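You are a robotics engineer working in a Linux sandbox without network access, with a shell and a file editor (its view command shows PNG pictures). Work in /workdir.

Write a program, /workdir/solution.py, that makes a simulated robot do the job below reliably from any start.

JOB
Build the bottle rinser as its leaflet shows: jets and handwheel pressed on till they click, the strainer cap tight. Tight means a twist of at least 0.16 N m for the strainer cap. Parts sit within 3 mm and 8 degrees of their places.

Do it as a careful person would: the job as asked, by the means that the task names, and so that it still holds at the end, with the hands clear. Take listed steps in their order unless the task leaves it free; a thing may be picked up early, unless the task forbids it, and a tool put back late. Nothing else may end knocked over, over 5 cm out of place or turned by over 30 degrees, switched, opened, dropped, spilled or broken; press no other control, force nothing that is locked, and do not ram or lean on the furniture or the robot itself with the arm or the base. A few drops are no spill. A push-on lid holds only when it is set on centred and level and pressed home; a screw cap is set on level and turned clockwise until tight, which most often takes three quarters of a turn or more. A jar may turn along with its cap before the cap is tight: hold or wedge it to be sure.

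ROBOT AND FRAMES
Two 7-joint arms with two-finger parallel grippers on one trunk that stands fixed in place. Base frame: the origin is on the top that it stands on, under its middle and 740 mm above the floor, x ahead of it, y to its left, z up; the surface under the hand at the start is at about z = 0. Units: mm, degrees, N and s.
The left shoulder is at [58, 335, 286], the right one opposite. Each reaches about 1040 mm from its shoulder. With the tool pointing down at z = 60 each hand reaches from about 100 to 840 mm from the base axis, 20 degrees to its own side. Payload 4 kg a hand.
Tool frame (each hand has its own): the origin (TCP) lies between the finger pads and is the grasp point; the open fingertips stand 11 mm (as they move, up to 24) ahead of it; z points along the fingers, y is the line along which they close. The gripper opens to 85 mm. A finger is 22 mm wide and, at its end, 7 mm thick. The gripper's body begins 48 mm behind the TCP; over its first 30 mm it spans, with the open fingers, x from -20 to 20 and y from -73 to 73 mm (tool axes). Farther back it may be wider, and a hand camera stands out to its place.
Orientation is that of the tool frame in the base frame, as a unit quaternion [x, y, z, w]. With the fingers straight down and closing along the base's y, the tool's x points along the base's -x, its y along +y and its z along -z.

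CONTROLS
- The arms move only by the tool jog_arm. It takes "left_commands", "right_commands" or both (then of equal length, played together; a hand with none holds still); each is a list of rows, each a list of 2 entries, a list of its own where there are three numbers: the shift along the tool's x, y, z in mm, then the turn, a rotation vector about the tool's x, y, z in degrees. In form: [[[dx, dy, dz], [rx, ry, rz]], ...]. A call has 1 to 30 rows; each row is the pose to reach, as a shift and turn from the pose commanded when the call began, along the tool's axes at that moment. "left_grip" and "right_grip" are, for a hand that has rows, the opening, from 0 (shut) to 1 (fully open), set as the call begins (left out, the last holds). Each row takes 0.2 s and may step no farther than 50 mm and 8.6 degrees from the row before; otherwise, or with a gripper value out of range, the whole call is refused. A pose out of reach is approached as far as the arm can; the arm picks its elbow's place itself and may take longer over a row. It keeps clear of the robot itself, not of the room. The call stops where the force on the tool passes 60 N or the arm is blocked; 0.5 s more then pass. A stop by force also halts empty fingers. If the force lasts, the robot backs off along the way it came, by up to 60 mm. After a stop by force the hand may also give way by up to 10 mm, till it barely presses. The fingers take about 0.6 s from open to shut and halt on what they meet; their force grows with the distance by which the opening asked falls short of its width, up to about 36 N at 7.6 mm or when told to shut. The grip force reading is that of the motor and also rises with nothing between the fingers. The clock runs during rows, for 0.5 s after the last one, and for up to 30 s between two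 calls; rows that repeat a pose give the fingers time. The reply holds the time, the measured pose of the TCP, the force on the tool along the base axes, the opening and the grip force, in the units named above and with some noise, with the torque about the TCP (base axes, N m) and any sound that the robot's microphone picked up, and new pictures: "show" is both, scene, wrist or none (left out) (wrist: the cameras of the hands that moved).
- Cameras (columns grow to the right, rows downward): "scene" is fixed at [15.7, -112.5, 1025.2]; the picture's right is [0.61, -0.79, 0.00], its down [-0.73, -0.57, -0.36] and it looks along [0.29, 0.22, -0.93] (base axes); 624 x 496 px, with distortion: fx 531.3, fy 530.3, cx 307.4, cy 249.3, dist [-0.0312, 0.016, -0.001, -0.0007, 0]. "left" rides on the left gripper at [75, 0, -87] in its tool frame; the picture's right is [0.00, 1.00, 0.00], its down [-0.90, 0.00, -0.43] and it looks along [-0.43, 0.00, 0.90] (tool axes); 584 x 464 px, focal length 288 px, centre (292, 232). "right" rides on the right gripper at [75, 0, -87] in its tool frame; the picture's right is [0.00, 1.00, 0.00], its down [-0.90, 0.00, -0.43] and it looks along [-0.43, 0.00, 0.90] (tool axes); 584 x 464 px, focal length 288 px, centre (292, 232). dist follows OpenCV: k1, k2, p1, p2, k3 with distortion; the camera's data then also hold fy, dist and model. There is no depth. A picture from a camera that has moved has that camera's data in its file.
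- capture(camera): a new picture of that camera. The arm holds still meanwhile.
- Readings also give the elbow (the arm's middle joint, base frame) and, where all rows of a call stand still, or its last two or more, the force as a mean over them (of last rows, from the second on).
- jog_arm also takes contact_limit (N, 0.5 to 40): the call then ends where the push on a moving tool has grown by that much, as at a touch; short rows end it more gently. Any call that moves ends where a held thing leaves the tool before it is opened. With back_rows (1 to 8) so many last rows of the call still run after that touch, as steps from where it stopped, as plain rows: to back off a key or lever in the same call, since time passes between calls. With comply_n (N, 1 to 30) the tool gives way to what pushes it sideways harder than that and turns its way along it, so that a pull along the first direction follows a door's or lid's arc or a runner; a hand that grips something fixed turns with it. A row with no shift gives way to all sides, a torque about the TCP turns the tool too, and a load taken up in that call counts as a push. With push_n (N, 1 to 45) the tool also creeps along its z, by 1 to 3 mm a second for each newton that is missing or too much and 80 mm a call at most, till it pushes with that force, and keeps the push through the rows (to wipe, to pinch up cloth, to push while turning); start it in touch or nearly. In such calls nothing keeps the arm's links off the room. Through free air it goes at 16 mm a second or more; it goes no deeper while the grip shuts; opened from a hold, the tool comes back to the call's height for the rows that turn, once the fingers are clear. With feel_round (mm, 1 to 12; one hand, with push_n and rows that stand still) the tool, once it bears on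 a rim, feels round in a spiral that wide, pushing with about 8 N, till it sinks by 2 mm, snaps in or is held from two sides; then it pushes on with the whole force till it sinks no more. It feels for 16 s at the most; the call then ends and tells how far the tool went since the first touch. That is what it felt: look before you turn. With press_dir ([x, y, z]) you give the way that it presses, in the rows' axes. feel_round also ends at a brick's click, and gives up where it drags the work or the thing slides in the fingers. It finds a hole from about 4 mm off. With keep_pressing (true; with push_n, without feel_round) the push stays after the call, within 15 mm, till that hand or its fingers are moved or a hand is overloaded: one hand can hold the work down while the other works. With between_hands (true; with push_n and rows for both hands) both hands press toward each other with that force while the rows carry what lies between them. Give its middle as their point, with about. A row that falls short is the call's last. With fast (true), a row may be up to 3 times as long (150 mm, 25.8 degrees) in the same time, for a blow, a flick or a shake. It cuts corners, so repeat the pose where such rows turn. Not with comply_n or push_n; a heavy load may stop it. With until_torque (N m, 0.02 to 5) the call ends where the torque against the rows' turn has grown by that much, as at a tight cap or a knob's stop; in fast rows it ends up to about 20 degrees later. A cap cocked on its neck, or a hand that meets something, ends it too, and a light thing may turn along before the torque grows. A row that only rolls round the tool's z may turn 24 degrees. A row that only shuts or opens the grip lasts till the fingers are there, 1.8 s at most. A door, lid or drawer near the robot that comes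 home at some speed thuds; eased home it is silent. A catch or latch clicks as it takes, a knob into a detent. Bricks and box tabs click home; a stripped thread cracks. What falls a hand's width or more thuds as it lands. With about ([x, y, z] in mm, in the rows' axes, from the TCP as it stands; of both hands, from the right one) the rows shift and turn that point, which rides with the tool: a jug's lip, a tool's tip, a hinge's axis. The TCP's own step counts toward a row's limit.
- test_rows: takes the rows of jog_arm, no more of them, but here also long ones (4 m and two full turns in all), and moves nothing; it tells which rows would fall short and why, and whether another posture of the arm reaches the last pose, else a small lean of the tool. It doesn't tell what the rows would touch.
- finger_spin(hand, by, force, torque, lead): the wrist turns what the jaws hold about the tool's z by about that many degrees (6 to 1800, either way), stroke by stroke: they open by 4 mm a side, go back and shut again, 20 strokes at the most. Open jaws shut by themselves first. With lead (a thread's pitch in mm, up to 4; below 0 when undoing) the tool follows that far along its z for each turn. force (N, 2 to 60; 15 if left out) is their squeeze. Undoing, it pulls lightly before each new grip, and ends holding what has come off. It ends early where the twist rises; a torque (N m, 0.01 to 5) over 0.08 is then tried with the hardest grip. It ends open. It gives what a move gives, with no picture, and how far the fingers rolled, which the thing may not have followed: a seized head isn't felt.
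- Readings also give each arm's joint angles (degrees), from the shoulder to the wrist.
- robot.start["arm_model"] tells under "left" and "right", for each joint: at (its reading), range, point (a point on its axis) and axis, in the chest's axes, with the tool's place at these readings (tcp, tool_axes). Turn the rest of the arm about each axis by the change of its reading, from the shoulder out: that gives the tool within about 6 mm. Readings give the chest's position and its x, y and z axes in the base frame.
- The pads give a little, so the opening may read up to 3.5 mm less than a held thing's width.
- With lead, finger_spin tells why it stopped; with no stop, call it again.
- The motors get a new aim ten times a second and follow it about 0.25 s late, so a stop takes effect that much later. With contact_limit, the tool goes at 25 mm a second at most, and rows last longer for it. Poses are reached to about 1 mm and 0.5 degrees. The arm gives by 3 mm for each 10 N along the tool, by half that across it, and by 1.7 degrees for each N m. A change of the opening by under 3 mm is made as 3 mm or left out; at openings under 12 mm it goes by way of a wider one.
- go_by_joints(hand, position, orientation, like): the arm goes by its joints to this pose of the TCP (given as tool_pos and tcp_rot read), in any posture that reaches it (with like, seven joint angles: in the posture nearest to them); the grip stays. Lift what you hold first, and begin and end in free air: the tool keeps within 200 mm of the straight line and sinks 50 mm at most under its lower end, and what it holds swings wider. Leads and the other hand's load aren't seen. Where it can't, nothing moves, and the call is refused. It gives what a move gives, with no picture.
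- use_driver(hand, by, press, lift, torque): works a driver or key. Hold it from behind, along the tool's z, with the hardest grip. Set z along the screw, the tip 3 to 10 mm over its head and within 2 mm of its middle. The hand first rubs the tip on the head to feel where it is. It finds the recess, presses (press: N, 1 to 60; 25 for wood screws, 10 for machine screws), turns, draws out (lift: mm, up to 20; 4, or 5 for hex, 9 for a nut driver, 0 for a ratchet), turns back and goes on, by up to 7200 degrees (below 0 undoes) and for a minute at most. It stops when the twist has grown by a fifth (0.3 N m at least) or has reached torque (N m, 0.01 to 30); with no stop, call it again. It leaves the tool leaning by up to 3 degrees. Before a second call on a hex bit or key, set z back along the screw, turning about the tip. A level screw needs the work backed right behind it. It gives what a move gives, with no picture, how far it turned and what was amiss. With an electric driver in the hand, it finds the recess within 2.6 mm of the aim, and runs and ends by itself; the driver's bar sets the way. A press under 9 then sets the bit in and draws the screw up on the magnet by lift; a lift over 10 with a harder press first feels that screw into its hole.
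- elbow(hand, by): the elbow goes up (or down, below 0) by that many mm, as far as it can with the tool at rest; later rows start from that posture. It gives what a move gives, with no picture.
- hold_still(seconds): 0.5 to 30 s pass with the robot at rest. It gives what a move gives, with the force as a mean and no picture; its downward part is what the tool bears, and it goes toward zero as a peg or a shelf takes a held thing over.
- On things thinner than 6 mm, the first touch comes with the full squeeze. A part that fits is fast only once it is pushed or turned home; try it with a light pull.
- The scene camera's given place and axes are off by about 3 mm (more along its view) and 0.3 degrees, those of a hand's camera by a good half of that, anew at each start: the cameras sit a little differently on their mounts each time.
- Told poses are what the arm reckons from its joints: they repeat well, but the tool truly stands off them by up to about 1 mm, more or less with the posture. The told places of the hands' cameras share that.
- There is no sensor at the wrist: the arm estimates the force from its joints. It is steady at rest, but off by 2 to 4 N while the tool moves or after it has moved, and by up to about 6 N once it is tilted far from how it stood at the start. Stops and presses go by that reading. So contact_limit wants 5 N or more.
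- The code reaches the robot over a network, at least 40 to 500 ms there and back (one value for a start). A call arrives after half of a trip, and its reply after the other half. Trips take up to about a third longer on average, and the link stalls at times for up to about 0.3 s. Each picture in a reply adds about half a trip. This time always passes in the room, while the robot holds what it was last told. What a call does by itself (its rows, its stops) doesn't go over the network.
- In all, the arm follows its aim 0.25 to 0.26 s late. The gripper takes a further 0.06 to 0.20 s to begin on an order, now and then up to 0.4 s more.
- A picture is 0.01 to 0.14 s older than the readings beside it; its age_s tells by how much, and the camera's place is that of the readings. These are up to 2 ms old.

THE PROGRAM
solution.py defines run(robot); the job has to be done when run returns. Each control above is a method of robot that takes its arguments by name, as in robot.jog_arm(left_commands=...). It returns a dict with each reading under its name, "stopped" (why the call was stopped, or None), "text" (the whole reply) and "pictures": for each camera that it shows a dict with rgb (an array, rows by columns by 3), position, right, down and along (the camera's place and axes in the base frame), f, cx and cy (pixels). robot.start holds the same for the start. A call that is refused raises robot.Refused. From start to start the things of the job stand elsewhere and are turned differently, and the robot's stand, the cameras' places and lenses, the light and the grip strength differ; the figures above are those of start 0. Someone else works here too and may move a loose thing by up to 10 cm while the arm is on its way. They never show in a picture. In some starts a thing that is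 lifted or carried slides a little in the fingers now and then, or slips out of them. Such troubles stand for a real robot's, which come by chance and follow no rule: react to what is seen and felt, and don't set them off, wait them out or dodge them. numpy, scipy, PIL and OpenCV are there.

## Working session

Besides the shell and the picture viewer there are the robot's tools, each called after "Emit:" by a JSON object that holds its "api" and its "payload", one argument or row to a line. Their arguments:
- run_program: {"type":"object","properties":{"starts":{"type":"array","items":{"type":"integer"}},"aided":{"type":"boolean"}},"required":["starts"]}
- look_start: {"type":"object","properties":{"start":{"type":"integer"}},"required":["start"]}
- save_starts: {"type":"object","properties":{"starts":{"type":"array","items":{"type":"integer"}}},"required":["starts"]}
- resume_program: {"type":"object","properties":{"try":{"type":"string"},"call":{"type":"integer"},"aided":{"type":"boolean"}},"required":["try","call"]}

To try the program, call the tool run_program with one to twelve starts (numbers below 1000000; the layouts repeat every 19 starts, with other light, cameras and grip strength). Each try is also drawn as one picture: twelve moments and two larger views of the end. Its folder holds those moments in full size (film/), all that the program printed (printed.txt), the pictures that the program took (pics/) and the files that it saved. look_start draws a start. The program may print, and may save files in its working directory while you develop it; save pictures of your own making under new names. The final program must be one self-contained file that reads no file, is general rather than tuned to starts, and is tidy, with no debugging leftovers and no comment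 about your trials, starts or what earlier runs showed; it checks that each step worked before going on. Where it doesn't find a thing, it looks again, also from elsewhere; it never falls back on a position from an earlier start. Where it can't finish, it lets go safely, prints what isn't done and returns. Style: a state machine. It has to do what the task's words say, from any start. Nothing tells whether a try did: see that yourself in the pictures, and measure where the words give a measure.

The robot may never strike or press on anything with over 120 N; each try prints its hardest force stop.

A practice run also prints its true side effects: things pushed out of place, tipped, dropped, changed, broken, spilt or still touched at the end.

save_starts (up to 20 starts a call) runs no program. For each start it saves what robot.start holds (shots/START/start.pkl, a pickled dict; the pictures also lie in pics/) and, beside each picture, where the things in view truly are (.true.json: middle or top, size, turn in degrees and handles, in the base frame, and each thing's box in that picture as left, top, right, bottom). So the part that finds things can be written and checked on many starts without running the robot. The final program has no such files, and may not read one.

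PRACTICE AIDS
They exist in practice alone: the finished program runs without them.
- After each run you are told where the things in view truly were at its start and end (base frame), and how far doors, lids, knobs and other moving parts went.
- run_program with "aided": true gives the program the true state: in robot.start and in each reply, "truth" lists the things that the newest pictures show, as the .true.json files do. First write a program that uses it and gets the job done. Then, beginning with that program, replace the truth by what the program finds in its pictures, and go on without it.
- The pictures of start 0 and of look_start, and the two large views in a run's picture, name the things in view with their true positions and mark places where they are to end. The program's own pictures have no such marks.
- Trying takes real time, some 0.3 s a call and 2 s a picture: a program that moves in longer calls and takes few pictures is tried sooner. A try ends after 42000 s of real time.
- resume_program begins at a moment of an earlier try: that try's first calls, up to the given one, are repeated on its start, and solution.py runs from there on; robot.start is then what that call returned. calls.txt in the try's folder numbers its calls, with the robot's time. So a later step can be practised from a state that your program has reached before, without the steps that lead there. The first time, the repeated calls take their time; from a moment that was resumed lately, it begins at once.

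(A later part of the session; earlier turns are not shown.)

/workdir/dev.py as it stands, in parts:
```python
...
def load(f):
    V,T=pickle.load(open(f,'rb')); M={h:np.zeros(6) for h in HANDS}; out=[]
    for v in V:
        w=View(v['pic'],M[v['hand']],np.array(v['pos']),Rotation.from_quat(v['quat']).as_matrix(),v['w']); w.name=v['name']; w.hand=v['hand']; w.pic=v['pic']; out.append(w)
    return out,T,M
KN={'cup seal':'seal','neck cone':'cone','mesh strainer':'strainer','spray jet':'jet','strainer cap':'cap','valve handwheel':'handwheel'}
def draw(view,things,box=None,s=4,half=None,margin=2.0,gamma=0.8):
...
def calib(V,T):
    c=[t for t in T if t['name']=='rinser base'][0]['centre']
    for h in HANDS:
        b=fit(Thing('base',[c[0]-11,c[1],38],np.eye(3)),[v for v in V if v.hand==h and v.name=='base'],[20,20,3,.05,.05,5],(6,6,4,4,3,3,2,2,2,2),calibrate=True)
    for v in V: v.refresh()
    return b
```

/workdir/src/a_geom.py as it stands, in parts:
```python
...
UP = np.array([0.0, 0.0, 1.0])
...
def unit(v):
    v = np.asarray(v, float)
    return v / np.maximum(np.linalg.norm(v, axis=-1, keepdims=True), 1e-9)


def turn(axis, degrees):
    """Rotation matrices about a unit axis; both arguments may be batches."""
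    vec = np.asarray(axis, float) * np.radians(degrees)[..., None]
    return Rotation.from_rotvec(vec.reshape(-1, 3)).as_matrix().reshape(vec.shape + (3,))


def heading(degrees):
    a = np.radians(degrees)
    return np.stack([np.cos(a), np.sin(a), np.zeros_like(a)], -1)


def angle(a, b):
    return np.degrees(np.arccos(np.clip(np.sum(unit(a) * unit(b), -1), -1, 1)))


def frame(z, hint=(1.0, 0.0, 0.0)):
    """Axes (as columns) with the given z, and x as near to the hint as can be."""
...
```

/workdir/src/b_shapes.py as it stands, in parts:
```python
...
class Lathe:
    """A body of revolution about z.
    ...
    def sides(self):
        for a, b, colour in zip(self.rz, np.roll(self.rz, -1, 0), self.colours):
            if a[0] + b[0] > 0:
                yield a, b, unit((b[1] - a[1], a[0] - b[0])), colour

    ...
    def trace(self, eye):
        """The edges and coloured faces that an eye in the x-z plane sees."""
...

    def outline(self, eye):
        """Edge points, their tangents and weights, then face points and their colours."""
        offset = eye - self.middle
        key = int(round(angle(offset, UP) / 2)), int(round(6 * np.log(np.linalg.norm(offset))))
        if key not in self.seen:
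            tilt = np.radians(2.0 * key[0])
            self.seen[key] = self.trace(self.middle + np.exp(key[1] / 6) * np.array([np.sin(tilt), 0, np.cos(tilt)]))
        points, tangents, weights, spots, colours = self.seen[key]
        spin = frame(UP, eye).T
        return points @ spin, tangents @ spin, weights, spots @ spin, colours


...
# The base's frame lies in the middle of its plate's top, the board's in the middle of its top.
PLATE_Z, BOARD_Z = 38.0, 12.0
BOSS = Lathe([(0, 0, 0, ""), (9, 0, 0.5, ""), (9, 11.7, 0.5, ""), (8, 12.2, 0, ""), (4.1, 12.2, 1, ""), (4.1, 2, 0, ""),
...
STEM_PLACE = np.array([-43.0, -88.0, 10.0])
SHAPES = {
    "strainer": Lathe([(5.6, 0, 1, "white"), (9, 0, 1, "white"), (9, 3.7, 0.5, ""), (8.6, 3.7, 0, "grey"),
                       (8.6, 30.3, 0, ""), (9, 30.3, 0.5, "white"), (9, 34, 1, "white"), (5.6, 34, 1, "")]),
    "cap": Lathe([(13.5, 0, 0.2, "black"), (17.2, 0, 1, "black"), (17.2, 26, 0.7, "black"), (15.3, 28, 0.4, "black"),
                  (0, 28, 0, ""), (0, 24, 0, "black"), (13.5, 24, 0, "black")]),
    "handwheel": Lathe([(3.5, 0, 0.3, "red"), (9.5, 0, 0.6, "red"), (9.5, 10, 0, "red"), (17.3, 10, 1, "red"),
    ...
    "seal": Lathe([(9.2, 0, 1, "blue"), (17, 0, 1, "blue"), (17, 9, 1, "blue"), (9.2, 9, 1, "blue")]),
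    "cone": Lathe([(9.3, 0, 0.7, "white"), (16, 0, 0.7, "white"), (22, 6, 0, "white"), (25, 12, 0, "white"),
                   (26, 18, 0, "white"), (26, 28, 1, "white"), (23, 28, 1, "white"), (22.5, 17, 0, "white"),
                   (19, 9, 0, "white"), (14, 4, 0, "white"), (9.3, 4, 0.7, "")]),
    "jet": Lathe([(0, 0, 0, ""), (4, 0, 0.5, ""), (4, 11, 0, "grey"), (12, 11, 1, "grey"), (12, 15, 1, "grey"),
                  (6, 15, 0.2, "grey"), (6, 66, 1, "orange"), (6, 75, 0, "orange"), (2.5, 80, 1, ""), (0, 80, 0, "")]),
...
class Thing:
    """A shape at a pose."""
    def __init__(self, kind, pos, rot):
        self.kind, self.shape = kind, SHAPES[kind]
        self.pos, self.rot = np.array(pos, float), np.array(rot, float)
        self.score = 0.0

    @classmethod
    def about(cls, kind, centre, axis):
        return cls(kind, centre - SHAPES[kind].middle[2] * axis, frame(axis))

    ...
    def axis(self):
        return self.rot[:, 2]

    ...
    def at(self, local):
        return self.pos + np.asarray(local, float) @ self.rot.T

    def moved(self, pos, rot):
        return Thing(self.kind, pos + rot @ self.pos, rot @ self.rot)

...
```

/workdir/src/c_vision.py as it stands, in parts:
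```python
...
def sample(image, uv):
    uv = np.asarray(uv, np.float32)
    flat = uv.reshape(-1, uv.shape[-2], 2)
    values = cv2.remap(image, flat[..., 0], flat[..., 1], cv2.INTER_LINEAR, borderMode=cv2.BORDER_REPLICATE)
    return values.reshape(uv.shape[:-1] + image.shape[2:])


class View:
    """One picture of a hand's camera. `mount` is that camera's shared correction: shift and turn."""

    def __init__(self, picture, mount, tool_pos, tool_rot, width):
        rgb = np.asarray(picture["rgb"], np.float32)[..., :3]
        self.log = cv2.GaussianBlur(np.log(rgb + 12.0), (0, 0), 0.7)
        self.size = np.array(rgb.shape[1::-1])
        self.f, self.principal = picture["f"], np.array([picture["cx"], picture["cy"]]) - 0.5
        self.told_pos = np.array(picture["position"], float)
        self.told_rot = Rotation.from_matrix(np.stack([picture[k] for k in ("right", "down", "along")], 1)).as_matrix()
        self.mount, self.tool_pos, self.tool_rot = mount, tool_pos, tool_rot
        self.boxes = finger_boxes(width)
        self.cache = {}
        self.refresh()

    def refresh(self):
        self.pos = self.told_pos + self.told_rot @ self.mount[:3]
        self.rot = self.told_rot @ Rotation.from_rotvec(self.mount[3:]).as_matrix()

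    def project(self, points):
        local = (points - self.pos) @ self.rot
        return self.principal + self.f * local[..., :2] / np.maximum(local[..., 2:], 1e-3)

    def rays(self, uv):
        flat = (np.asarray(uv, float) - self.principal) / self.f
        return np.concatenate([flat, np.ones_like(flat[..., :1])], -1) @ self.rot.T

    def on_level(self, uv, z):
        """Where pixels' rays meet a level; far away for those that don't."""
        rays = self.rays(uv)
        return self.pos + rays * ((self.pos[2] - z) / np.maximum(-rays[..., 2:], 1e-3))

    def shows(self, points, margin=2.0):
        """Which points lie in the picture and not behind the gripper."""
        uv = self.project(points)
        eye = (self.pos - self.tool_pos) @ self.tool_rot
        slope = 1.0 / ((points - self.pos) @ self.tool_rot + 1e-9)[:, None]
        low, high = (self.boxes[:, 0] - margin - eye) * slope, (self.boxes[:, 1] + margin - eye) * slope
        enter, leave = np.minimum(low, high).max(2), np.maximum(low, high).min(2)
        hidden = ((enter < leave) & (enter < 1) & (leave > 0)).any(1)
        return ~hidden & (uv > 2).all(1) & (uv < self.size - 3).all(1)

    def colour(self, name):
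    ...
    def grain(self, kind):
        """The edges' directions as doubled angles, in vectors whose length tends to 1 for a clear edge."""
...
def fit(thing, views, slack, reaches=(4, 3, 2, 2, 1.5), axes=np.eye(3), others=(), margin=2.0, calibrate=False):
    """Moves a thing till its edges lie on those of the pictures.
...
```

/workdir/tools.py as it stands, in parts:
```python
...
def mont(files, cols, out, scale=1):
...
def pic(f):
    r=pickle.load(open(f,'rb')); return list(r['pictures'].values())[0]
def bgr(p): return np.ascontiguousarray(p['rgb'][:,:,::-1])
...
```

View /workdir/tmp/a.png

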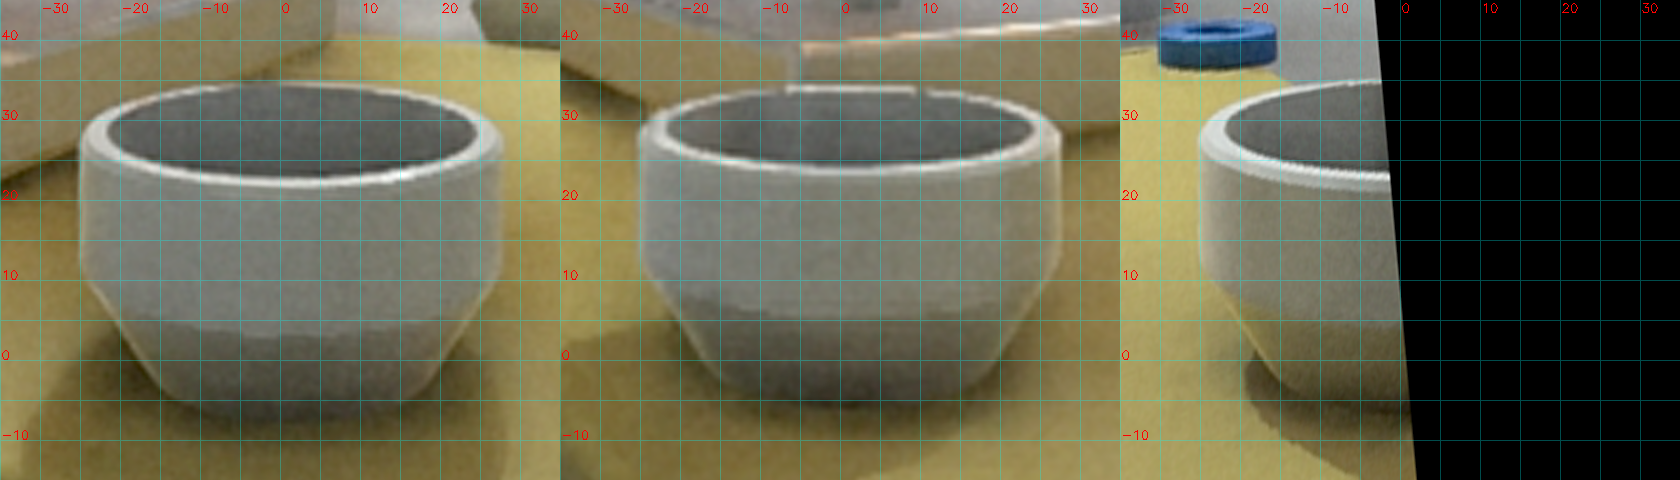

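```bash
cd /workdir
python3 - <<'E'
import re
p='src/b_shapes.py'; s=open(p).read()
a=s.index('    "cone": Lathe('); b=s.index('    "jet": Lathe(')
s=s[:a]+'''    "cone": Lathe([(9.3, 0, 0.7, "white"), (17, 0, 0.7, "white"), (26, 12.5, 0.2, "white"), (26, 27.5, 1, "white"),
                   (25, 28, 0, "white"), (23, 28, 1, "white"), (23, 14, 0, "white"), (15.5, 5, 0, "white"),
                   (9.3, 5, 0.7, "")]),
'''+s[b:]
s=s.replace('''        self.score = 0.0

    @classmethod''','''        self.score, self.setbacks = 0.0, 0

    @classmethod''')
s=s.replace('''    def outline(self, eye):
        points, tangents, weights, spots, colours = self.shape.outline((eye''','''    def seen_from(self, pos, rot):
        return self.moved(-pos @ rot, rot.T)

    def shifted(self, shift):
        return Thing(self.kind, self.pos + shift, self.rot)

    def outline(self, eye):
        points, tangents, weights, spots, colours = self.shape.outline((eye''')
open(p,'w').write(s)

p='src/c_vision.py'; s=open(p).read()
s=s.replace('''    """One picture of a hand's camera. `mount` is that camera's shared correction: shift and turn."""

    def __init__(self, picture, mount, tool_pos, tool_rot, width):''','''    """One picture of a hand's camera.

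    mount is that camera's shared correction (shift and turn); balls (x, y, z, radius) stand for the robot's body.
    """

    def __init__(self, picture, mount, tool_pos, tool_rot, width, balls=()):''')
s=s.replace('''        self.cache = {}
        self.refresh()
''','''        self.cache = {}
        self.refresh()
        self.free_depth = np.full(rgb.shape[:2], 5000, np.uint16)
        for ball in sorted(balls, key=lambda ball: -(ball[:3] - self.pos) @ self.rot[:, 2]):
            ray = ball[:3] - self.pos
            rim = ball[:3] + ball[3] * heading(np.arange(0.0, 360.0, 30.0)) @ frame(unit(ray)).T
            if ((rim - self.pos) @ self.rot[:, 2]).min() > 20:
                cv2.fillConvexPoly(self.free_depth, self.project(rim).astype(np.int32), int(np.linalg.norm(ray)))
''')
s=s.replace('''        """Which points lie in the picture and not behind the gripper."""
        uv = self.project(points)''','''        """Which points lie in the picture and not behind the gripper or the robot's body."""
        uv = self.project(points)
        col, row = uv.clip(0, self.size - 1).astype(int).T''')
s=s.replace('''        hidden = ((enter < leave) & (enter < 1) & (leave > 0)).any(1)
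''','''        hidden = ((enter < leave) & (enter < 1) & (leave > 0)).any(1)
        hidden |= self.free_depth[row, col] < np.linalg.norm(points - self.pos, axis=1)
''')
s=s.replace('''        rays = self.rays(uv)
        return self.pos + rays * ((self.pos[2] - z) / np.maximum(-rays[..., 2:], 1e-3))''','''        rays = self.rays(uv)
        return self.pos + rays * ((self.pos[2] - z) / np.maximum(-rays[..., 2:], 1e-3))''')
open(p,'w').write(s)
E
cat > src/d_world.py <<'E'


# ---------------------------------------------------------------- the bench

class Terrain:
    """A height map of the bench."""

    CELL = 2.0
    CORNER = np.array([-200.0, -900.0])
    CELLS = (550, 900)
    PLACES = np.moveaxis(np.indices(CELLS), 0, -1) * CELL + CORNER

    def __init__(self, heights=0.0, parts=()):
        self.heights = np.full(self.CELLS, heights, np.float32)
        self.grown = {}
        for part in parts:
            self.add_points(part.at(part.shape.skin))

    @classmethod
    def cells(cls, points):
        index = ((np.asarray(points)[..., :2] - cls.CORNER) / cls.CELL + 0.5).astype(int)
        return np.clip(index[..., 0], 0, cls.CELLS[0] - 1), np.clip(index[..., 1], 0, cls.CELLS[1] - 1)

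    @classmethod
    def local(cls, thing):
        """The cells' places in the frame of an upright thing."""
        return (cls.PLACES - thing.pos[:2]) @ thing.rot[:2, :2]

    def add_points(self, points):
        np.maximum.at(self.heights, self.cells(points), points[:, 2].astype(np.float32))

    def add_block(self, thing, low, high):
        """A block in a thing's frame, from its low corner (x, y) to its high one (x, y, z)."""
        x, y = np.meshgrid(np.arange(low[0], high[0] + 0.1), np.arange(low[1], high[1] + 0.1))
        self.add_points(thing.at(np.stack([x.ravel(), y.ravel(), np.full(x.size, high[2])], 1)))

    def widened(self, radius):
        """The map of the greatest heights within a radius."""
        if radius not in self.grown:
            size = 2 * int(round(radius / self.CELL)) + 1
            self.grown[radius] = cv2.dilate(self.heights, cv2.getStructuringElement(cv2.MORPH_ELLIPSE, (size, size)))
        return self.grown[radius]

    def height(self, points, radius=0):
        return self.widened(radius)[self.cells(points)]

    def gap(self, thing):
        """How far a part floats over what lies under it."""
        skin = thing.at(thing.shape.skin[::5])
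        return np.percentile(skin[:, 2] - self.height(skin), 3)

    def meet(self, view, pixel, lift):
        """Where a pixel's ray first comes within lift of the ground."""
        path = view.on_level(pixel, np.arange(140.0, -1.0, -2.0)[:, None])
        return path[np.argmax(path[:, 2] <= self.height(path) + lift)]


COUNTS = {"jet": 4, "seal": 4, "handwheel": 1, "cap": 1, "cone": 4, "strainer": 1}
FOUND, SURE = 0.36, 0.55


class Bench:
    """What is known of the bench: the fixed things, the loose parts and the fitted ones."""

    def __init__(self, shoulders):
        self.board = self.base = self.leaflet = None
        self.loose, self.fitted, self.refuted = [], {}, []
        self.stands = np.zeros(Terrain.CELLS)
        for centre, radius, top in [(shoulder[:2], 48, 340) for shoulder in shoulders] + [((12, 0), 62, 105)]:
            self.stands[np.linalg.norm(Terrain.PLACES - centre, axis=2) < radius] = top
        self.barred = self.stands > 0
        unexplored = np.maximum(140, 1.39 * (Terrain.PLACES[..., 0] - 440))
        self.fixed = np.maximum(self.stands, unexplored)

    def furnish(self, board, base, leaflet, cloth):
        self.board, self.base, self.leaflet = board, base, leaflet
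        ground = Terrain(np.maximum(self.stands, 135 * cloth))
        ground.add_block(board, (-130, -350), (130, 350, 0))
        ground.add_block(board, (83, -306), (113, -110, RACK_Z - BOARD_Z))
        ground.add_block(base, (-82, -113), (82, 113, 0))
        ground.add_block(base, (82, -95), (104, -81, -5))
        ground.add_block(base, STEM_PLACE[:2] - 11, STEM_PLACE + (11, 11, 0))
        for post, place in base.shape.posts:
            ground.add_points(base.at(post.skin + place))
        behind, along = np.moveaxis(Terrain.local(leaflet), 2, 0)
        slope = np.where((behind > -1) & (np.abs(along) < 213), 5 + 1.39 * behind, 0)
        self.fixed = np.maximum(ground.heights, np.where(behind > 230, 900, slope))
        self.barred = (self.stands > 0) | cloth | (slope > 18) | (behind > 200)

    def parts(self, without=None):
        return [part for part in self.loose + list(self.fitted.values()) if part is not without]

    def terrain(self, without=None):
        return Terrain(self.fixed, self.parts(without))

    def lacking(self, kind):
        return COUNTS[kind] - sum(part.kind == kind for part in self.parts())

    def update(self, views, near=None):
        """Measures anew the loose parts that the pictures show, and seeks those that are lacking."""
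        ground = Terrain(self.fixed, self.fitted.values())
        doubtful = []
        for part in list(self.loose):
            seeing = best_views(views, part.centre, 4)
            if len(seeing) < 2 or (near is not None and np.linalg.norm(part.centre - near) > 130):
                continue
            again = settle(part, seeing, ground, neighbours(part, self.parts(part)))
            if again.score > FOUND:
                part.pos, part.rot, part.score = again.pos, again.rot, again.score
            else:
                self.refuted.append(part)
            if again.score < SURE:
                self.loose.remove(part)
                doubtful += [part] * (again.score > FOUND)
        for kind in COUNTS:
            if self.lacking(kind):
                options = [part for part in doubtful if part.kind == kind]
                options += find_parts(kind, views, ground, self.barred, self.parts())
                for part in sorted(options, key=self.belief, reverse=True):
                    if self.lacking(kind) and not any(overlaps(part, other) for other in self.parts()):
                        self.adopt(part, doubtful)

    def belief(self, part):
        refuted = sum(old.kind == part.kind and overlaps(old, part) for old in self.refuted)
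        return part.score * 0.7 ** refuted * (1.0 if part.axis[2] > 0.9 or part.kind == "jet" else 0.85)

    def adopt(self, part, earlier):
        """Adds a loose part; one that lies where an earlier one lay carries on that one's record."""
        for old in earlier:
            if old is not part and old.kind == part.kind and overlaps(old, part):
                old.pos, old.rot, old.score = part.pos, part.rot, part.score
                part = old
        self.loose.append(part)


# ---------------------------------------------------------------- finding things

def stances(kind):
    """Directions that a loose part's axis may have."""
    rings = {"jet": [(0, 1), (15, 8), (30, 16), (45, 24), (60, 30), (73, 36), (84, 40), (95, 48), (107, 36), (120, 24),
                     (140, 16), (160, 8)],
             "strainer": [(0, 1), (35, 8), (65, 12), (90, 16)],
             "seal": [(0, 1), (30, 8), (55, 10), (85, 8)],
             "cone": [(0, 1), (27, 8), (58, 12), (90, 12), (120, 10), (150, 8), (180, 1)]}
    rings = rings.get(kind, [(0, 1), (25, 6), (60, 12), (90, 16), (120, 12), (155, 6), (180, 1)])
    return np.concatenate([np.sin(np.radians(tilt)) * heading(np.arange(count) * 360.0 / count)
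                           + np.cos(np.radians(tilt)) * UP for tilt, count in rings])


def slide(thing, view, radius):
    """Shifts a thing on its level, by up to radius, to where it matches a picture best."""
    points, tangents, weights, spots, colours = thing.outline(view.pos)
    if ((points - view.pos) @ view.rot[:, 2]).min() < 40:
        return thing
    uv = view.project(points)
    du, dv = unit(view.project(points + 0.1 * tangents) - uv).T
    middle = view.project(thing.centre)
    reach = int(radius * view.f / ((thing.centre - view.pos) @ view.rot[:, 2])) + 2
    low = np.floor(uv.min(0)).astype(int) - 2
    width, height = np.ceil(uv.max(0)).astype(int) + 3 - low
    window = np.float32([[1, 0, reach - low[0]], [0, 1, reach - low[1]]])

    def match(image, pixels, values):
        pattern = np.zeros((height, width) + image.shape[2:], np.float32)
        col, row = (np.round(pixels).astype(int) - low).clip(0, (width - 1, height - 1)).T
        np.add.at(pattern, (row, col), values)
        patch = cv2.warpAffine(image, window, (width + 2 * reach, height + 2 * reach), flags=cv2.INTER_NEAREST)
        return cv2.matchTemplate(patch, pattern, cv2.TM_CCORR)

    doubled = np.stack([dv * dv - du * du, -2 * du * dv], 1) * (weights / weights.sum())[:, None]
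    merit = cv2.GaussianBlur(match(view.grain(thing.kind), uv, doubled), (0, 0), 0.7)
    if len(spots):
        merit *= sum(match(view.colour(name), view.project(spots[colours == name]), 1.0 / len(spots))
                     for name in set(colours)) ** 2
    _, best, _, where = cv2.minMaxLoc(merit)
    found = thing.shifted(view.on_level(middle + where - reach, thing.centre[2]) - thing.centre)
    found.score = best
    return found


def agreement(thing, view, others=(), margin=2.0):
    """How well a picture bears a thing out (0 to 1), and the share of the thing that it shows."""
    _, uv, normals, weights, share = view.trace(thing, others, margin)
    if len(uv) < 8:
        return 0.0, 0.0
    doubled = np.stack([normals[:, 0] ** 2 - normals[:, 1] ** 2, 2 * normals[:, 0] * normals[:, 1]], 1)
    along = np.sum(sample(view.grain(thing.kind), uv[None])[0] * doubled, 1)
    score = max(0.0, float(along @ weights / weights.sum()))
    spots, colours = thing.outline(view.pos)[3:]
    shown = view.shows(spots, margin)
    for other in others:
        shown &= ~view.behind(spots, other)
    for name in set(colours[shown]):
        score *= float(sample(view.colour(name), view.project(spots[shown & (colours == name)])[None]).mean())
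    return score, share


def judge(thing, views, others=(), least=2):
    """Sets a thing's score from the pictures that show enough of it, the better ones counting more."""
    scores = [score for score, share in (agreement(thing, view, others) for view in views) if share > 0.3]
    scores = sorted(scores + [0.0] * (least - len(scores)), reverse=True)
    thing.score = float(np.average(scores, weights=0.6 ** np.arange(len(scores))))
    return thing


def by_score(thing):
    return thing.score


def neighbours(thing, parts):
    return [part for part in parts if np.linalg.norm((part.centre - thing.centre)[:2]) < 100]


def best_views(views, point, count, size=20.0):
    """The pictures that show a place whole, nearest and steepest first."""
    around = point + size * heading(np.arange(0.0, 360.0, 60.0))
    showing = [view for view in views if view.shows(around).all() and angle(view.pos - point, UP) < 58]
    return sorted(showing, key=lambda v: np.linalg.norm(v.pos - point) ** 2 / (v.pos[2] - point[2]))[:count]


def settle(thing, views, ground, others=()):
    """Fits a part to the pictures. It is taken to stand upright where that suits them nearly as well."""
    ray = (views[0].pos - thing.centre) / (views[0].pos[2] - thing.centre[2])
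    thing = max((judge(thing.shifted(rise * ray), views, others) for rise in (0, -4, 4, -8, 8)), key=by_score)
    thing = judge(fit(thing, views, (5, 5, 5, 15, 15, 15), (4, 3, 3, 2, 2, 1.5), others=others), views, others)
    if thing.kind in ("seal", "strainer") and thing.axis[2] < 0:
        thing.pos, thing.rot = thing.at((0, 0, thing.shape.height)), frame(-thing.axis)
    foot = ground.height(thing.centre + 7.0 * heading(np.arange(0.0, 360.0, 45.0)))
    if thing.kind == "jet" or thing.axis[2] < 0.8 or np.ptp(foot) > 1:
        return thing
    upright = Thing(thing.kind, (*thing.centre[:2], foot[0]), np.eye(3))
    upright = judge(fit(upright, views, (5, 5, 0.3, 0.01, 0.01, 0.01), (4, 3, 2, 1.5), others=others), views, others)
    return upright if upright.score > 0.92 * thing.score else thing


def cue(kind, view):
    """A map of where a picture hints at a part of a kind, and the size in pixels of such a hint."""
    size = (9.0 if kind == "jet" else 1.4 * SHAPES[kind].radius) * view.f / view.pos[2]
    if ("cue", kind) not in view.cache:
        colour = {"seal": "blue", "handwheel": "red", "jet": "orange", "cap": "black"}.get(kind)
        plain = view.colour(colour) if colour else 1.5 * np.linalg.norm(view.grain(kind), axis=2) * view.colour("white")
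        view.cache["cue", kind] = cv2.GaussianBlur(plain, (0, 0), 0.5 * size)
    return view.cache["cue", kind], size


def hints(kind, view, ground, barred):
    """The places and pixels at which a picture hints at a part of a kind."""
    strength, size = cue(kind, view)
    peaks = (strength == ndimage.maximum_filter(strength, int(size) + 3)) & (strength > (0.5 if kind == "cap" else 0.25))
    found = []
    for pixel in np.argwhere(peaks)[:200, ::-1]:
        point = ground.meet(view, pixel, 12.0)
        if (angle(view.pos - point, UP) < 52 and not barred[Terrain.cells(point)] and view.shows(point[None], 6.0)[0]
                and all(np.linalg.norm(point - other) > 8 for other, _ in found)):
            found.append((point, pixel))
    return found


def jet_guesses(view, pixel, views, ground):
    """Poses of a jet whose orange tip shows at a pixel; the other pictures tell the tip's height."""
    path = view.on_level(pixel, np.arange(4.0, 135.0, 2.0)[:, None])
    seen = np.array([other.shows(path) for other in views])
    orange = np.array([sample(cue("jet", other)[0], other.project(path)[None])[0] for other in views])
    tip = path[np.argmax((seen * (orange - 0.15)).sum(0))]
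    jets = [Thing("jet", tip - 72.0 * axis, frame(axis)) for axis in stances("jet")]
    return [jet for jet in jets if rests(jet, ground, 5.0)]


def guesses(kind, view, pixel, ground):
    """Poses, over all stances, of a part that rests on the ground where a pixel looks."""
    shape = SHAPES[kind]
    floor = float(ground.height(ground.meet(view, pixel, 12.0)))
    depths = [(axis, -((shape.skin[::7] - shape.middle) @ frame(axis)[2]).min()) for axis in stances(kind)]
    return [Thing.about(kind, view.on_level(pixel, floor + depth), axis) for axis, depth in depths]


def overlaps(a, b):
    """Whether two parts would take up the same room."""
    if a.kind == b.kind == "jet":
        return min(np.linalg.norm(a.at((0, 0, z)) - b.at((0, 0, z))) for z in (13, 40, 73)) < 9
    if a.kind != b.kind and "cone" in (a.kind, b.kind):
        return np.linalg.norm(a.centre - b.centre) < 6
    cores = [np.linspace(t.at((0, 0, 8)), t.at((0, 0, 73)), 14) if t.kind == "jet" else t.centre[None] for t in (a, b)]
    apart = np.linalg.norm(cores[0][:, None] - cores[1], axis=2).min()
    return apart < 0.6 * sum(6 if t.kind == "jet" else min(t.shape.radius, t.shape.height) for t in (a, b))


def rests(part, ground, slack=0.0):
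    """Whether a part lies on the ground, or is a jet that stands in a hole."""
    stands_in_hole = part.kind == "jet" and part.axis[2] > 0.95
    return -5 - slack - 11 * stands_in_hole < ground.gap(part) < 14 + slack


def find_parts(kind, views, ground, barred, known):
    """The parts of a kind that the pictures show, other than the known ones."""
    found, tried = [], []
    seeds = [(view, point, pixel) for view in views for point, pixel in hints(kind, view, ground, barred)]
    for view, point, pixel in sorted(seeds, key=lambda seed: np.linalg.norm(seed[0].pos - seed[1])):
        taken = [part for part in known if part.kind != "cone" or kind == "cone"] + [p for p in found if p.score > SURE]
        if sum(np.linalg.norm(point - other) < 14 for other in tried) >= 2:
            continue
        if any(view.behind(point[None], part)[0] for part in taken):
            continue
        tried.append(point)
        options = jet_guesses(view, pixel, views, ground) if kind == "jet" else guesses(kind, view, pixel, ground)
        options = [slide(guess, view, {"jet": 4.0, "cone": 24.0}.get(kind, 12.0)) for guess in options]
        options = [guess for guess in sorted(options, key=by_score)[-3:] if guess.score > 0.18]
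        options = [settle(guess, [view] + [v for v in best_views(views, guess.centre, 4) if v is not view][:3], ground)
                   for guess in options]
        options = [part for part in options if part.score > FOUND and rests(part, ground)]
        if options:
            found.append(max(options, key=by_score))
    return found


def colour_votes(views, name, level):
    """For each cell of the bench, the share of the pictures showing it in which it has a colour."""
    cells = Terrain.PLACES[::2, ::2].reshape(-1, 2)
    points = np.column_stack([cells, np.full(len(cells), level)])
    votes, counts = np.zeros(len(points)), np.zeros(len(points))
    for view in views:
        shown = np.linalg.norm(points - view.pos, axis=1) < 1.7 * view.pos[2]
        shown[shown] = view.shows(points[shown], 8.0)
        col, row = np.round(view.project(points[shown])).astype(int).T
        votes[shown] += view.colour(name)[row, col]
        counts[shown] += 1
    share = (votes / np.maximum(counts, 1)).reshape(Terrain.CELLS[0] // 2, -1)
    return np.kron(share, np.ones((2, 2)))


def find_board(views, yellow):
    labels, count = ndimage.label(yellow)
    if not count:
        return None
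    patch = labels == np.argmax(np.bincount(labels[yellow]))
    centre, size, degrees = cv2.minAreaRect(Terrain.PLACES[patch].astype(np.float32))
    if abs(max(size) - 700) > 40 or abs(min(size) - 260) > 40:
        return None
    yaw = (degrees + (90 if size[0] > size[1] else 0) + 90) % 180 - 90
    board = Thing("board", (*centre, BOARD_Z), turn(UP, yaw))
    return fit(board, views, (10, 10, 0.05, 0.01, 0.01, 3), (8, 6, 4, 3, 2))


def find_base(views, board, yellow):
    depth = ndimage.distance_transform_edt(~yellow & (np.abs(Terrain.local(board)) < (130, 350)).all(2))
    centre = np.append(Terrain.PLACES[depth > 0.9 * depth.max()].mean(0), PLATE_Z)
    seeing = best_views(views, centre, 4, 70.0)
    if not seeing:
        return None
    options = [slide(Thing("base", centre, turn(UP, yaw) @ board.rot), seeing[0], 30.0)
               for yaw in np.arange(0.0, 360.0, 3.0)]
    base = fit(max(options, key=by_score), seeing, (10, 10, 0.5, 0.01, 0.01, 5), (5, 4, 3, 3, 2))
    return base if judge(base, seeing).score > 0.2 else None


def find_leaflet(views, board):
    """The leaflet leans back beyond the board; its lower edge is placed first, then its sides."""

    def contrast(leaflet, points, inward):
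        total = []
        for view in views:
            inner, outer = leaflet.at(points + inward), leaflet.at(points - inward)
            shown = view.shows(inner, 6.0) & (np.linalg.norm(inner - view.pos, axis=1) < 450)
            if shown.any():
                pair = np.stack([view.project(inner[shown]), view.project(outer[shown])])
                total += list(np.clip(-np.diff(sample(view.log, pair)[..., 1], axis=0)[0], -0.4, 0.4))
        return np.sum(total) / (len(total) + 5)

    def best(options, points, inward):
        return max(options, key=lambda leaflet: contrast(leaflet, points, inward))

    views = [view for view in views if view.shows(board.at([(190, y, 0) for y in range(-200, 201, 50)])).sum() > 1]
    lower, inward = np.array([(0, y, 2.0) for y in range(-140, 141, 20)]), np.array([2.5, 0, 1.5])
    leaflet = best([Thing("leaflet", board.at((x, 0, -BOARD_Z)), turn(UP, yaw) @ board.rot)
                    for x in range(140, 270, 3) for yaw in range(-8, 9)], lower, inward)
    if contrast(leaflet, lower, inward) < 0.05:
        return None
    ends = np.array([(0.723 * z, y, z + 2) for z in range(5, 120, 12) for y in (-210, 210)])
    leaflet = best([leaflet.shifted(y * leaflet.rot[:, 1]) for y in range(-180, 181, 3)], ends, ends * (0, -3 / 210, 0))
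    return fit(leaflet, views, (3, 3, 0.1, 0.01, 0.01, 1), (2, 2, 1.5))


def find_furniture(views):
    """The board, the base, the leaflet and the cells under the cloth; None if one of the three isn't seen."""
    yellow = ndimage.binary_opening(colour_votes(views, "yellow", BOARD_Z) > 0.45, iterations=2)
    board = find_board(views, yellow)
    base = board and find_base(views, board, yellow)
    leaflet = base and find_leaflet(views, board)
    cloth = ndimage.binary_opening(colour_votes(views, "blue", 45.0) > 0.4, iterations=14)
    return leaflet and (board, base, leaflet, ndimage.binary_dilation(cloth, iterations=8))
E
sed -i 's/^PLATE_Z, BOARD_Z = 38.0, 12.0/PLATE_Z, RACK_Z, BOARD_Z = 38.0, 28.0, 12.0/' src/b_shapes.py
cat > tmp/c5.py <<'E'
from dev import *
def check(V,T,show=None):
    sv=[v for v in V if v.name=='survey']; allv=[v for v in V if v.name in('survey','base')]
    t0=time.time()
    B=Bench([np.array([60,330.]),np.array([60,-330.])])
    F=find_furniture(sv); B.furnish(*F); calib(V,T)
    print('board',B.board.pos,'base',B.base.pos,B.base.score,'leaflet',B.leaflet.pos,'%.1fs'%(time.time()-t0))
    G=Terrain(B.fixed)
    for k in COUNTS:
        t0=time.time()
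        F0=sorted(find_parts(k,allv,G,B.barred,B.loose),key=B.belief,reverse=True); F=[]
        for f in F0:
            if not any(overlaps(f,o) for o in F+B.loose): F.append(f)
        tt=[t for t in T if KN.get(t['name'])==k]
        print(k,len(F),'/',len(tt),'%.1fs'%(time.time()-t0),end=': ')
        for f in F[:len(tt)+2]:
            t=min(tt,key=lambda t:np.linalg.norm(f.centre-t['centre']))
            e=f.centre-t['centre']
            print('%.2f'%f.score,e.round(0).astype(int).tolist() if np.linalg.norm(e)<10 else 'FALSE%s'%f.centre.round().astype(int),'%d/%d'%(angle(f.axis,UP),t['tilt']),end='; ')
        print()
        B.loose+=F[:len(tt)]
    # close views
    cv=[v for v in V if v.name not in('survey','base')]
    out=[]
    for p in B.loose:
        se=[v for v in best_views([v for v in cv if KN.get(v.name)==p.kind],p.centre,2)]
        if len(se)<2: continue
        a=settle(p,se,G,neighbours(p,B.parts(p)))
        t=min([t for t in T if KN.get(t['name'])==p.kind],key=lambda t:np.linalg.norm(a.centre-t['centre']))
        out.append('%s %.2f %s %d/%d'%(p.kind[:4],a.score,(a.centre-t['centre']).round(0).astype(int).tolist(),angle(a.axis,UP),t['tilt']))
    print('close:','; '.join(out))
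    return B,sv
for st in (7,16,1):
    V,T,M=load(f'runs/005_start{st}/data.pkl')
    B,sv=check(V,T)
E
python3 - < tmp/c5.py
```

```text
board [297.48  48.58  11.99] base [277.84  50.22  36.51] 0.6055035035708993 leaflet [471.17 -28.97  -0.  ] 4.1s
jet 4 / 4 5.4s: 0.59 [1, 0, 1] 96/95; 0.57 [1, 0, 0] 94/95; 0.51 [1, 0, 1] 93/95; 0.49 [0, 0, 1] 93/95; 
seal 4 / 4 1.2s: 0.90 [1, 0, 0] 0/0; 0.84 [-1, -1, 0] 0/0; 0.72 [-3, -1, 0] 0/0; 0.73 [0, 0, 0] 40/39; 
handwheel 1 / 1 0.8s: 0.59 [0, 0, 0] 0/0; 
cap 1 / 1 1.7s: 0.59 [1, 0, -1] 178/0; 
cone 12 / 4 25.1s: 0.90 [-1, 0, 0] 0/0; 0.87 [-1, 0, 1] 0/0; 0.86 [-1, 0, 0] 0/0; 0.85 [-1, 0, 1] 0/0; 0.52 FALSE[435  29  26] 123/0; 0.50 FALSE[157   1  23] 118/0; 
strainer 11 / 1 54.9s: 0.42 FALSE[321  35  66] 0/90; 0.47 [0, -1, 1] 89/90; 0.41 FALSE[ 442 -175   28] 65/90; 
close: jet 0.64 [1, 0, 2] 95/95; jet 0.59 [2, 1, 1] 94/95; jet 0.54 [1, 0, 1] 96/95; jet 0.46 [1, 0, 0] 94/95; seal 0.96 [1, 1, 0] 0/0; seal 0.78 [-1, -1, -1] 0/0; seal 0.79 [-1, 0, 0] 0/0; seal 0.72 [-1, -1, 0] 38/39; hand 0.62 [1, 1, 0] 0/0; cap 0.54 [1, 0, -1] 179/0; cone 0.82 [-2, 0, 1] 0/0; cone 0.94 [-1, -1, 0] 0/0; cone 0.90 [-1, 0, 0] 0/0; cone 0.88 [-1, -1, 1] 0/0
board [346.68  98.86  12.  ] base [325.68  99.13  38.77] 0.5958248744866638 leaflet [523.75 125.79   0.01] 3.6s
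jet 4 / 4 5.2s: 0.58 [0, 0, 0] 92/95; 0.54 [0, 0, 0] 94/95; 0.51 [1, 0, 1] 96/95; 0.51 [0, 0, 0] 94/95; 
seal 4 / 4 1.1s: 0.88 [1, 1, 0] 0/0; 0.83 [0, 1, 0] 0/0; 0.73 [0, 1, 2] 45/45; 0.60 [0, 1, 0] 0/0; 
handwheel 1 / 1 0.7s: 0.77 [-1, 0, 0] 0/0; 
cap 1 / 1 2.6s: 0.68 [0, 0, 0] 0/0; 
cone 11 / 4 26.1s: 0.88 [0, 1, 1] 0/0; 0.81 [0, 1, 1] 0/0; 0.64 [1, 1, 3] 60/60; 0.51 [0, 0, 0] 0/0; 0.52 FALSE[518 -58  35] 121/0; 0.50 FALSE[ 436 -148   54] 66/0; 
strainer 10 / 1 58.8s: 0.72 [0, 0, 0] 0/0; 0.43 FALSE[496 -80   8] 66/0; 0.41 FALSE[491 116  22] 59/0; 
close: jet 0.58 [1, 0, 2] 96/95; jet 0.62 [0, 1, 1] 94/95; jet 0.55 [1, 0, 2] 94/95; jet 0.62 [0, 0, 1] 93/95; seal 0.94 [0, 1, 0] 0/0; seal 0.74 [1, 1, 0] 0/0; seal 0.77 [0, 1, 2] 46/45; seal 0.48 [0, 1, 0] 0/0; hand 0.58 [0, 0, 0] 0/0; cap 0.56 [0, 0, 0] 0/0; cone 0.91 [0, 1, 1] 0/0; cone 0.89 [-1, 1, 1] 0/0; cone 0.66 [1, 1, 2] 61/60; cone 0.87 [-1, 1, 1] 0/0; stra 0.70 [0, 0, 0] 0/0
board [296.79  -2.36  12.  ] base [278.2   -1.83  35.47] 0.5632183832300953 leaflet [ 465.5  -100.38    0.01] 3.7s
jet 4 / 4 4.3s: 0.60 [-1, 0, 1] 93/95; 0.56 [-1, 0, 1] 93/95; 0.55 [0, 0, 1] 93/95; 0.52 [0, 0, 0] 92/95; 
seal 4 / 4 0.9s: 0.86 [0, 1, 0] 0/0; 0.83 [0, 0, 0] 0/0; 0.82 [0, -1, 0] 0/0; 0.44 [-1, 0, -1] 0/0; 
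handwheel 1 / 1 0.6s: 0.61 [0, 0, 0] 0/0; 
cap 1 / 1 0.9s: 0.68 [-1, 0, 2] 89/90; 
cone 14 / 4 21.4s: 0.87 [0, 1, 1] 0/0; 0.86 [-1, 1, 1] 1/0; 0.81 [-1, 1, 1] 0/0; 0.81 [-1, 1, 0] 0/0; 0.51 FALSE[158  19  26] 115/0; 0.47 FALSE[434 -23  27] 120/0; 
strainer 10 / 1 52.2s: 0.71 [0, 0, 1] 0/0; 0.40 FALSE[321 -16  65] 0/0; 0.44 FALSE[ 443 -159   17] 66/0; 
close: jet 0.67 [-1, -1, 2] 93/95; jet 0.55 [-1, -1, 2] 92/95; jet 0.59 [0, 0, 2] 93/95; jet 0.56 [0, 0, 1] 94/95; seal 0.88 [-1, 1, 0] 0/0; seal 0.77 [-1, 1, -1] 0/0; seal 0.95 [0, 0, 0] 0/0; seal 0.78 [-1, 1, 0] 0/0; hand 0.63 [0, 0, 0] 0/0; cap 0.60 [1, 0, 2] 89/90; cone 0.93 [-1, 1, 0] 0/0; cone 0.93 [-1, 1, 0] 1/0; cone 0.81 [-1, 1, 0] 0/0; cone 0.68 [-1, 0, 0] 0/0; stra 0.75 [0, 0, 0] 0/0
```

```bash
cd /workdir && python3 - <<'E'
from dev import *
ims=[]
def crop(v,c,half,s):
    u=v.project(np.array(c,float)); im=draw(v,[],(int(u[0])-half,int(u[1])-half,int(u[0])+half,int(u[1])+half),s,gamma=0.6); return im
for st in (7,16,1):
    V,T,M=load(f'runs/005_start{st}/data.pkl'); calib(V,T)
    for k in ('strainer cap','mesh strainer'):
        t=[t for t in T if t['name']==k][0]
        vs=[v for v in V if v.name==k][:2]+best_views([v for v in V if v.name=='survey'],np.array(t['centre']),2)
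        ims+=[crop(v,t['centre'],36,3) for v in vs]
for n in ('own','side','under','side2'):
    p=pic(f'runs/003_start0/cap_{n}.pkl'); im=(255*(bgr(p)/255.)**0.6).astype(np.uint8); ims.append(cv2.resize(im[100:400,142:442],(216,216)))
for n in ('own','side','under','side2'):
    p=pic(f'runs/003_start0/strainer_{n}.pkl'); im=(255*(bgr(p)/255.)**0.6).astype(np.uint8); ims.append(cv2.resize(im[100:400,142:442],(216,216)))
mont(ims,8,'tmp/a.png')
E
```

```text
(no output)
```

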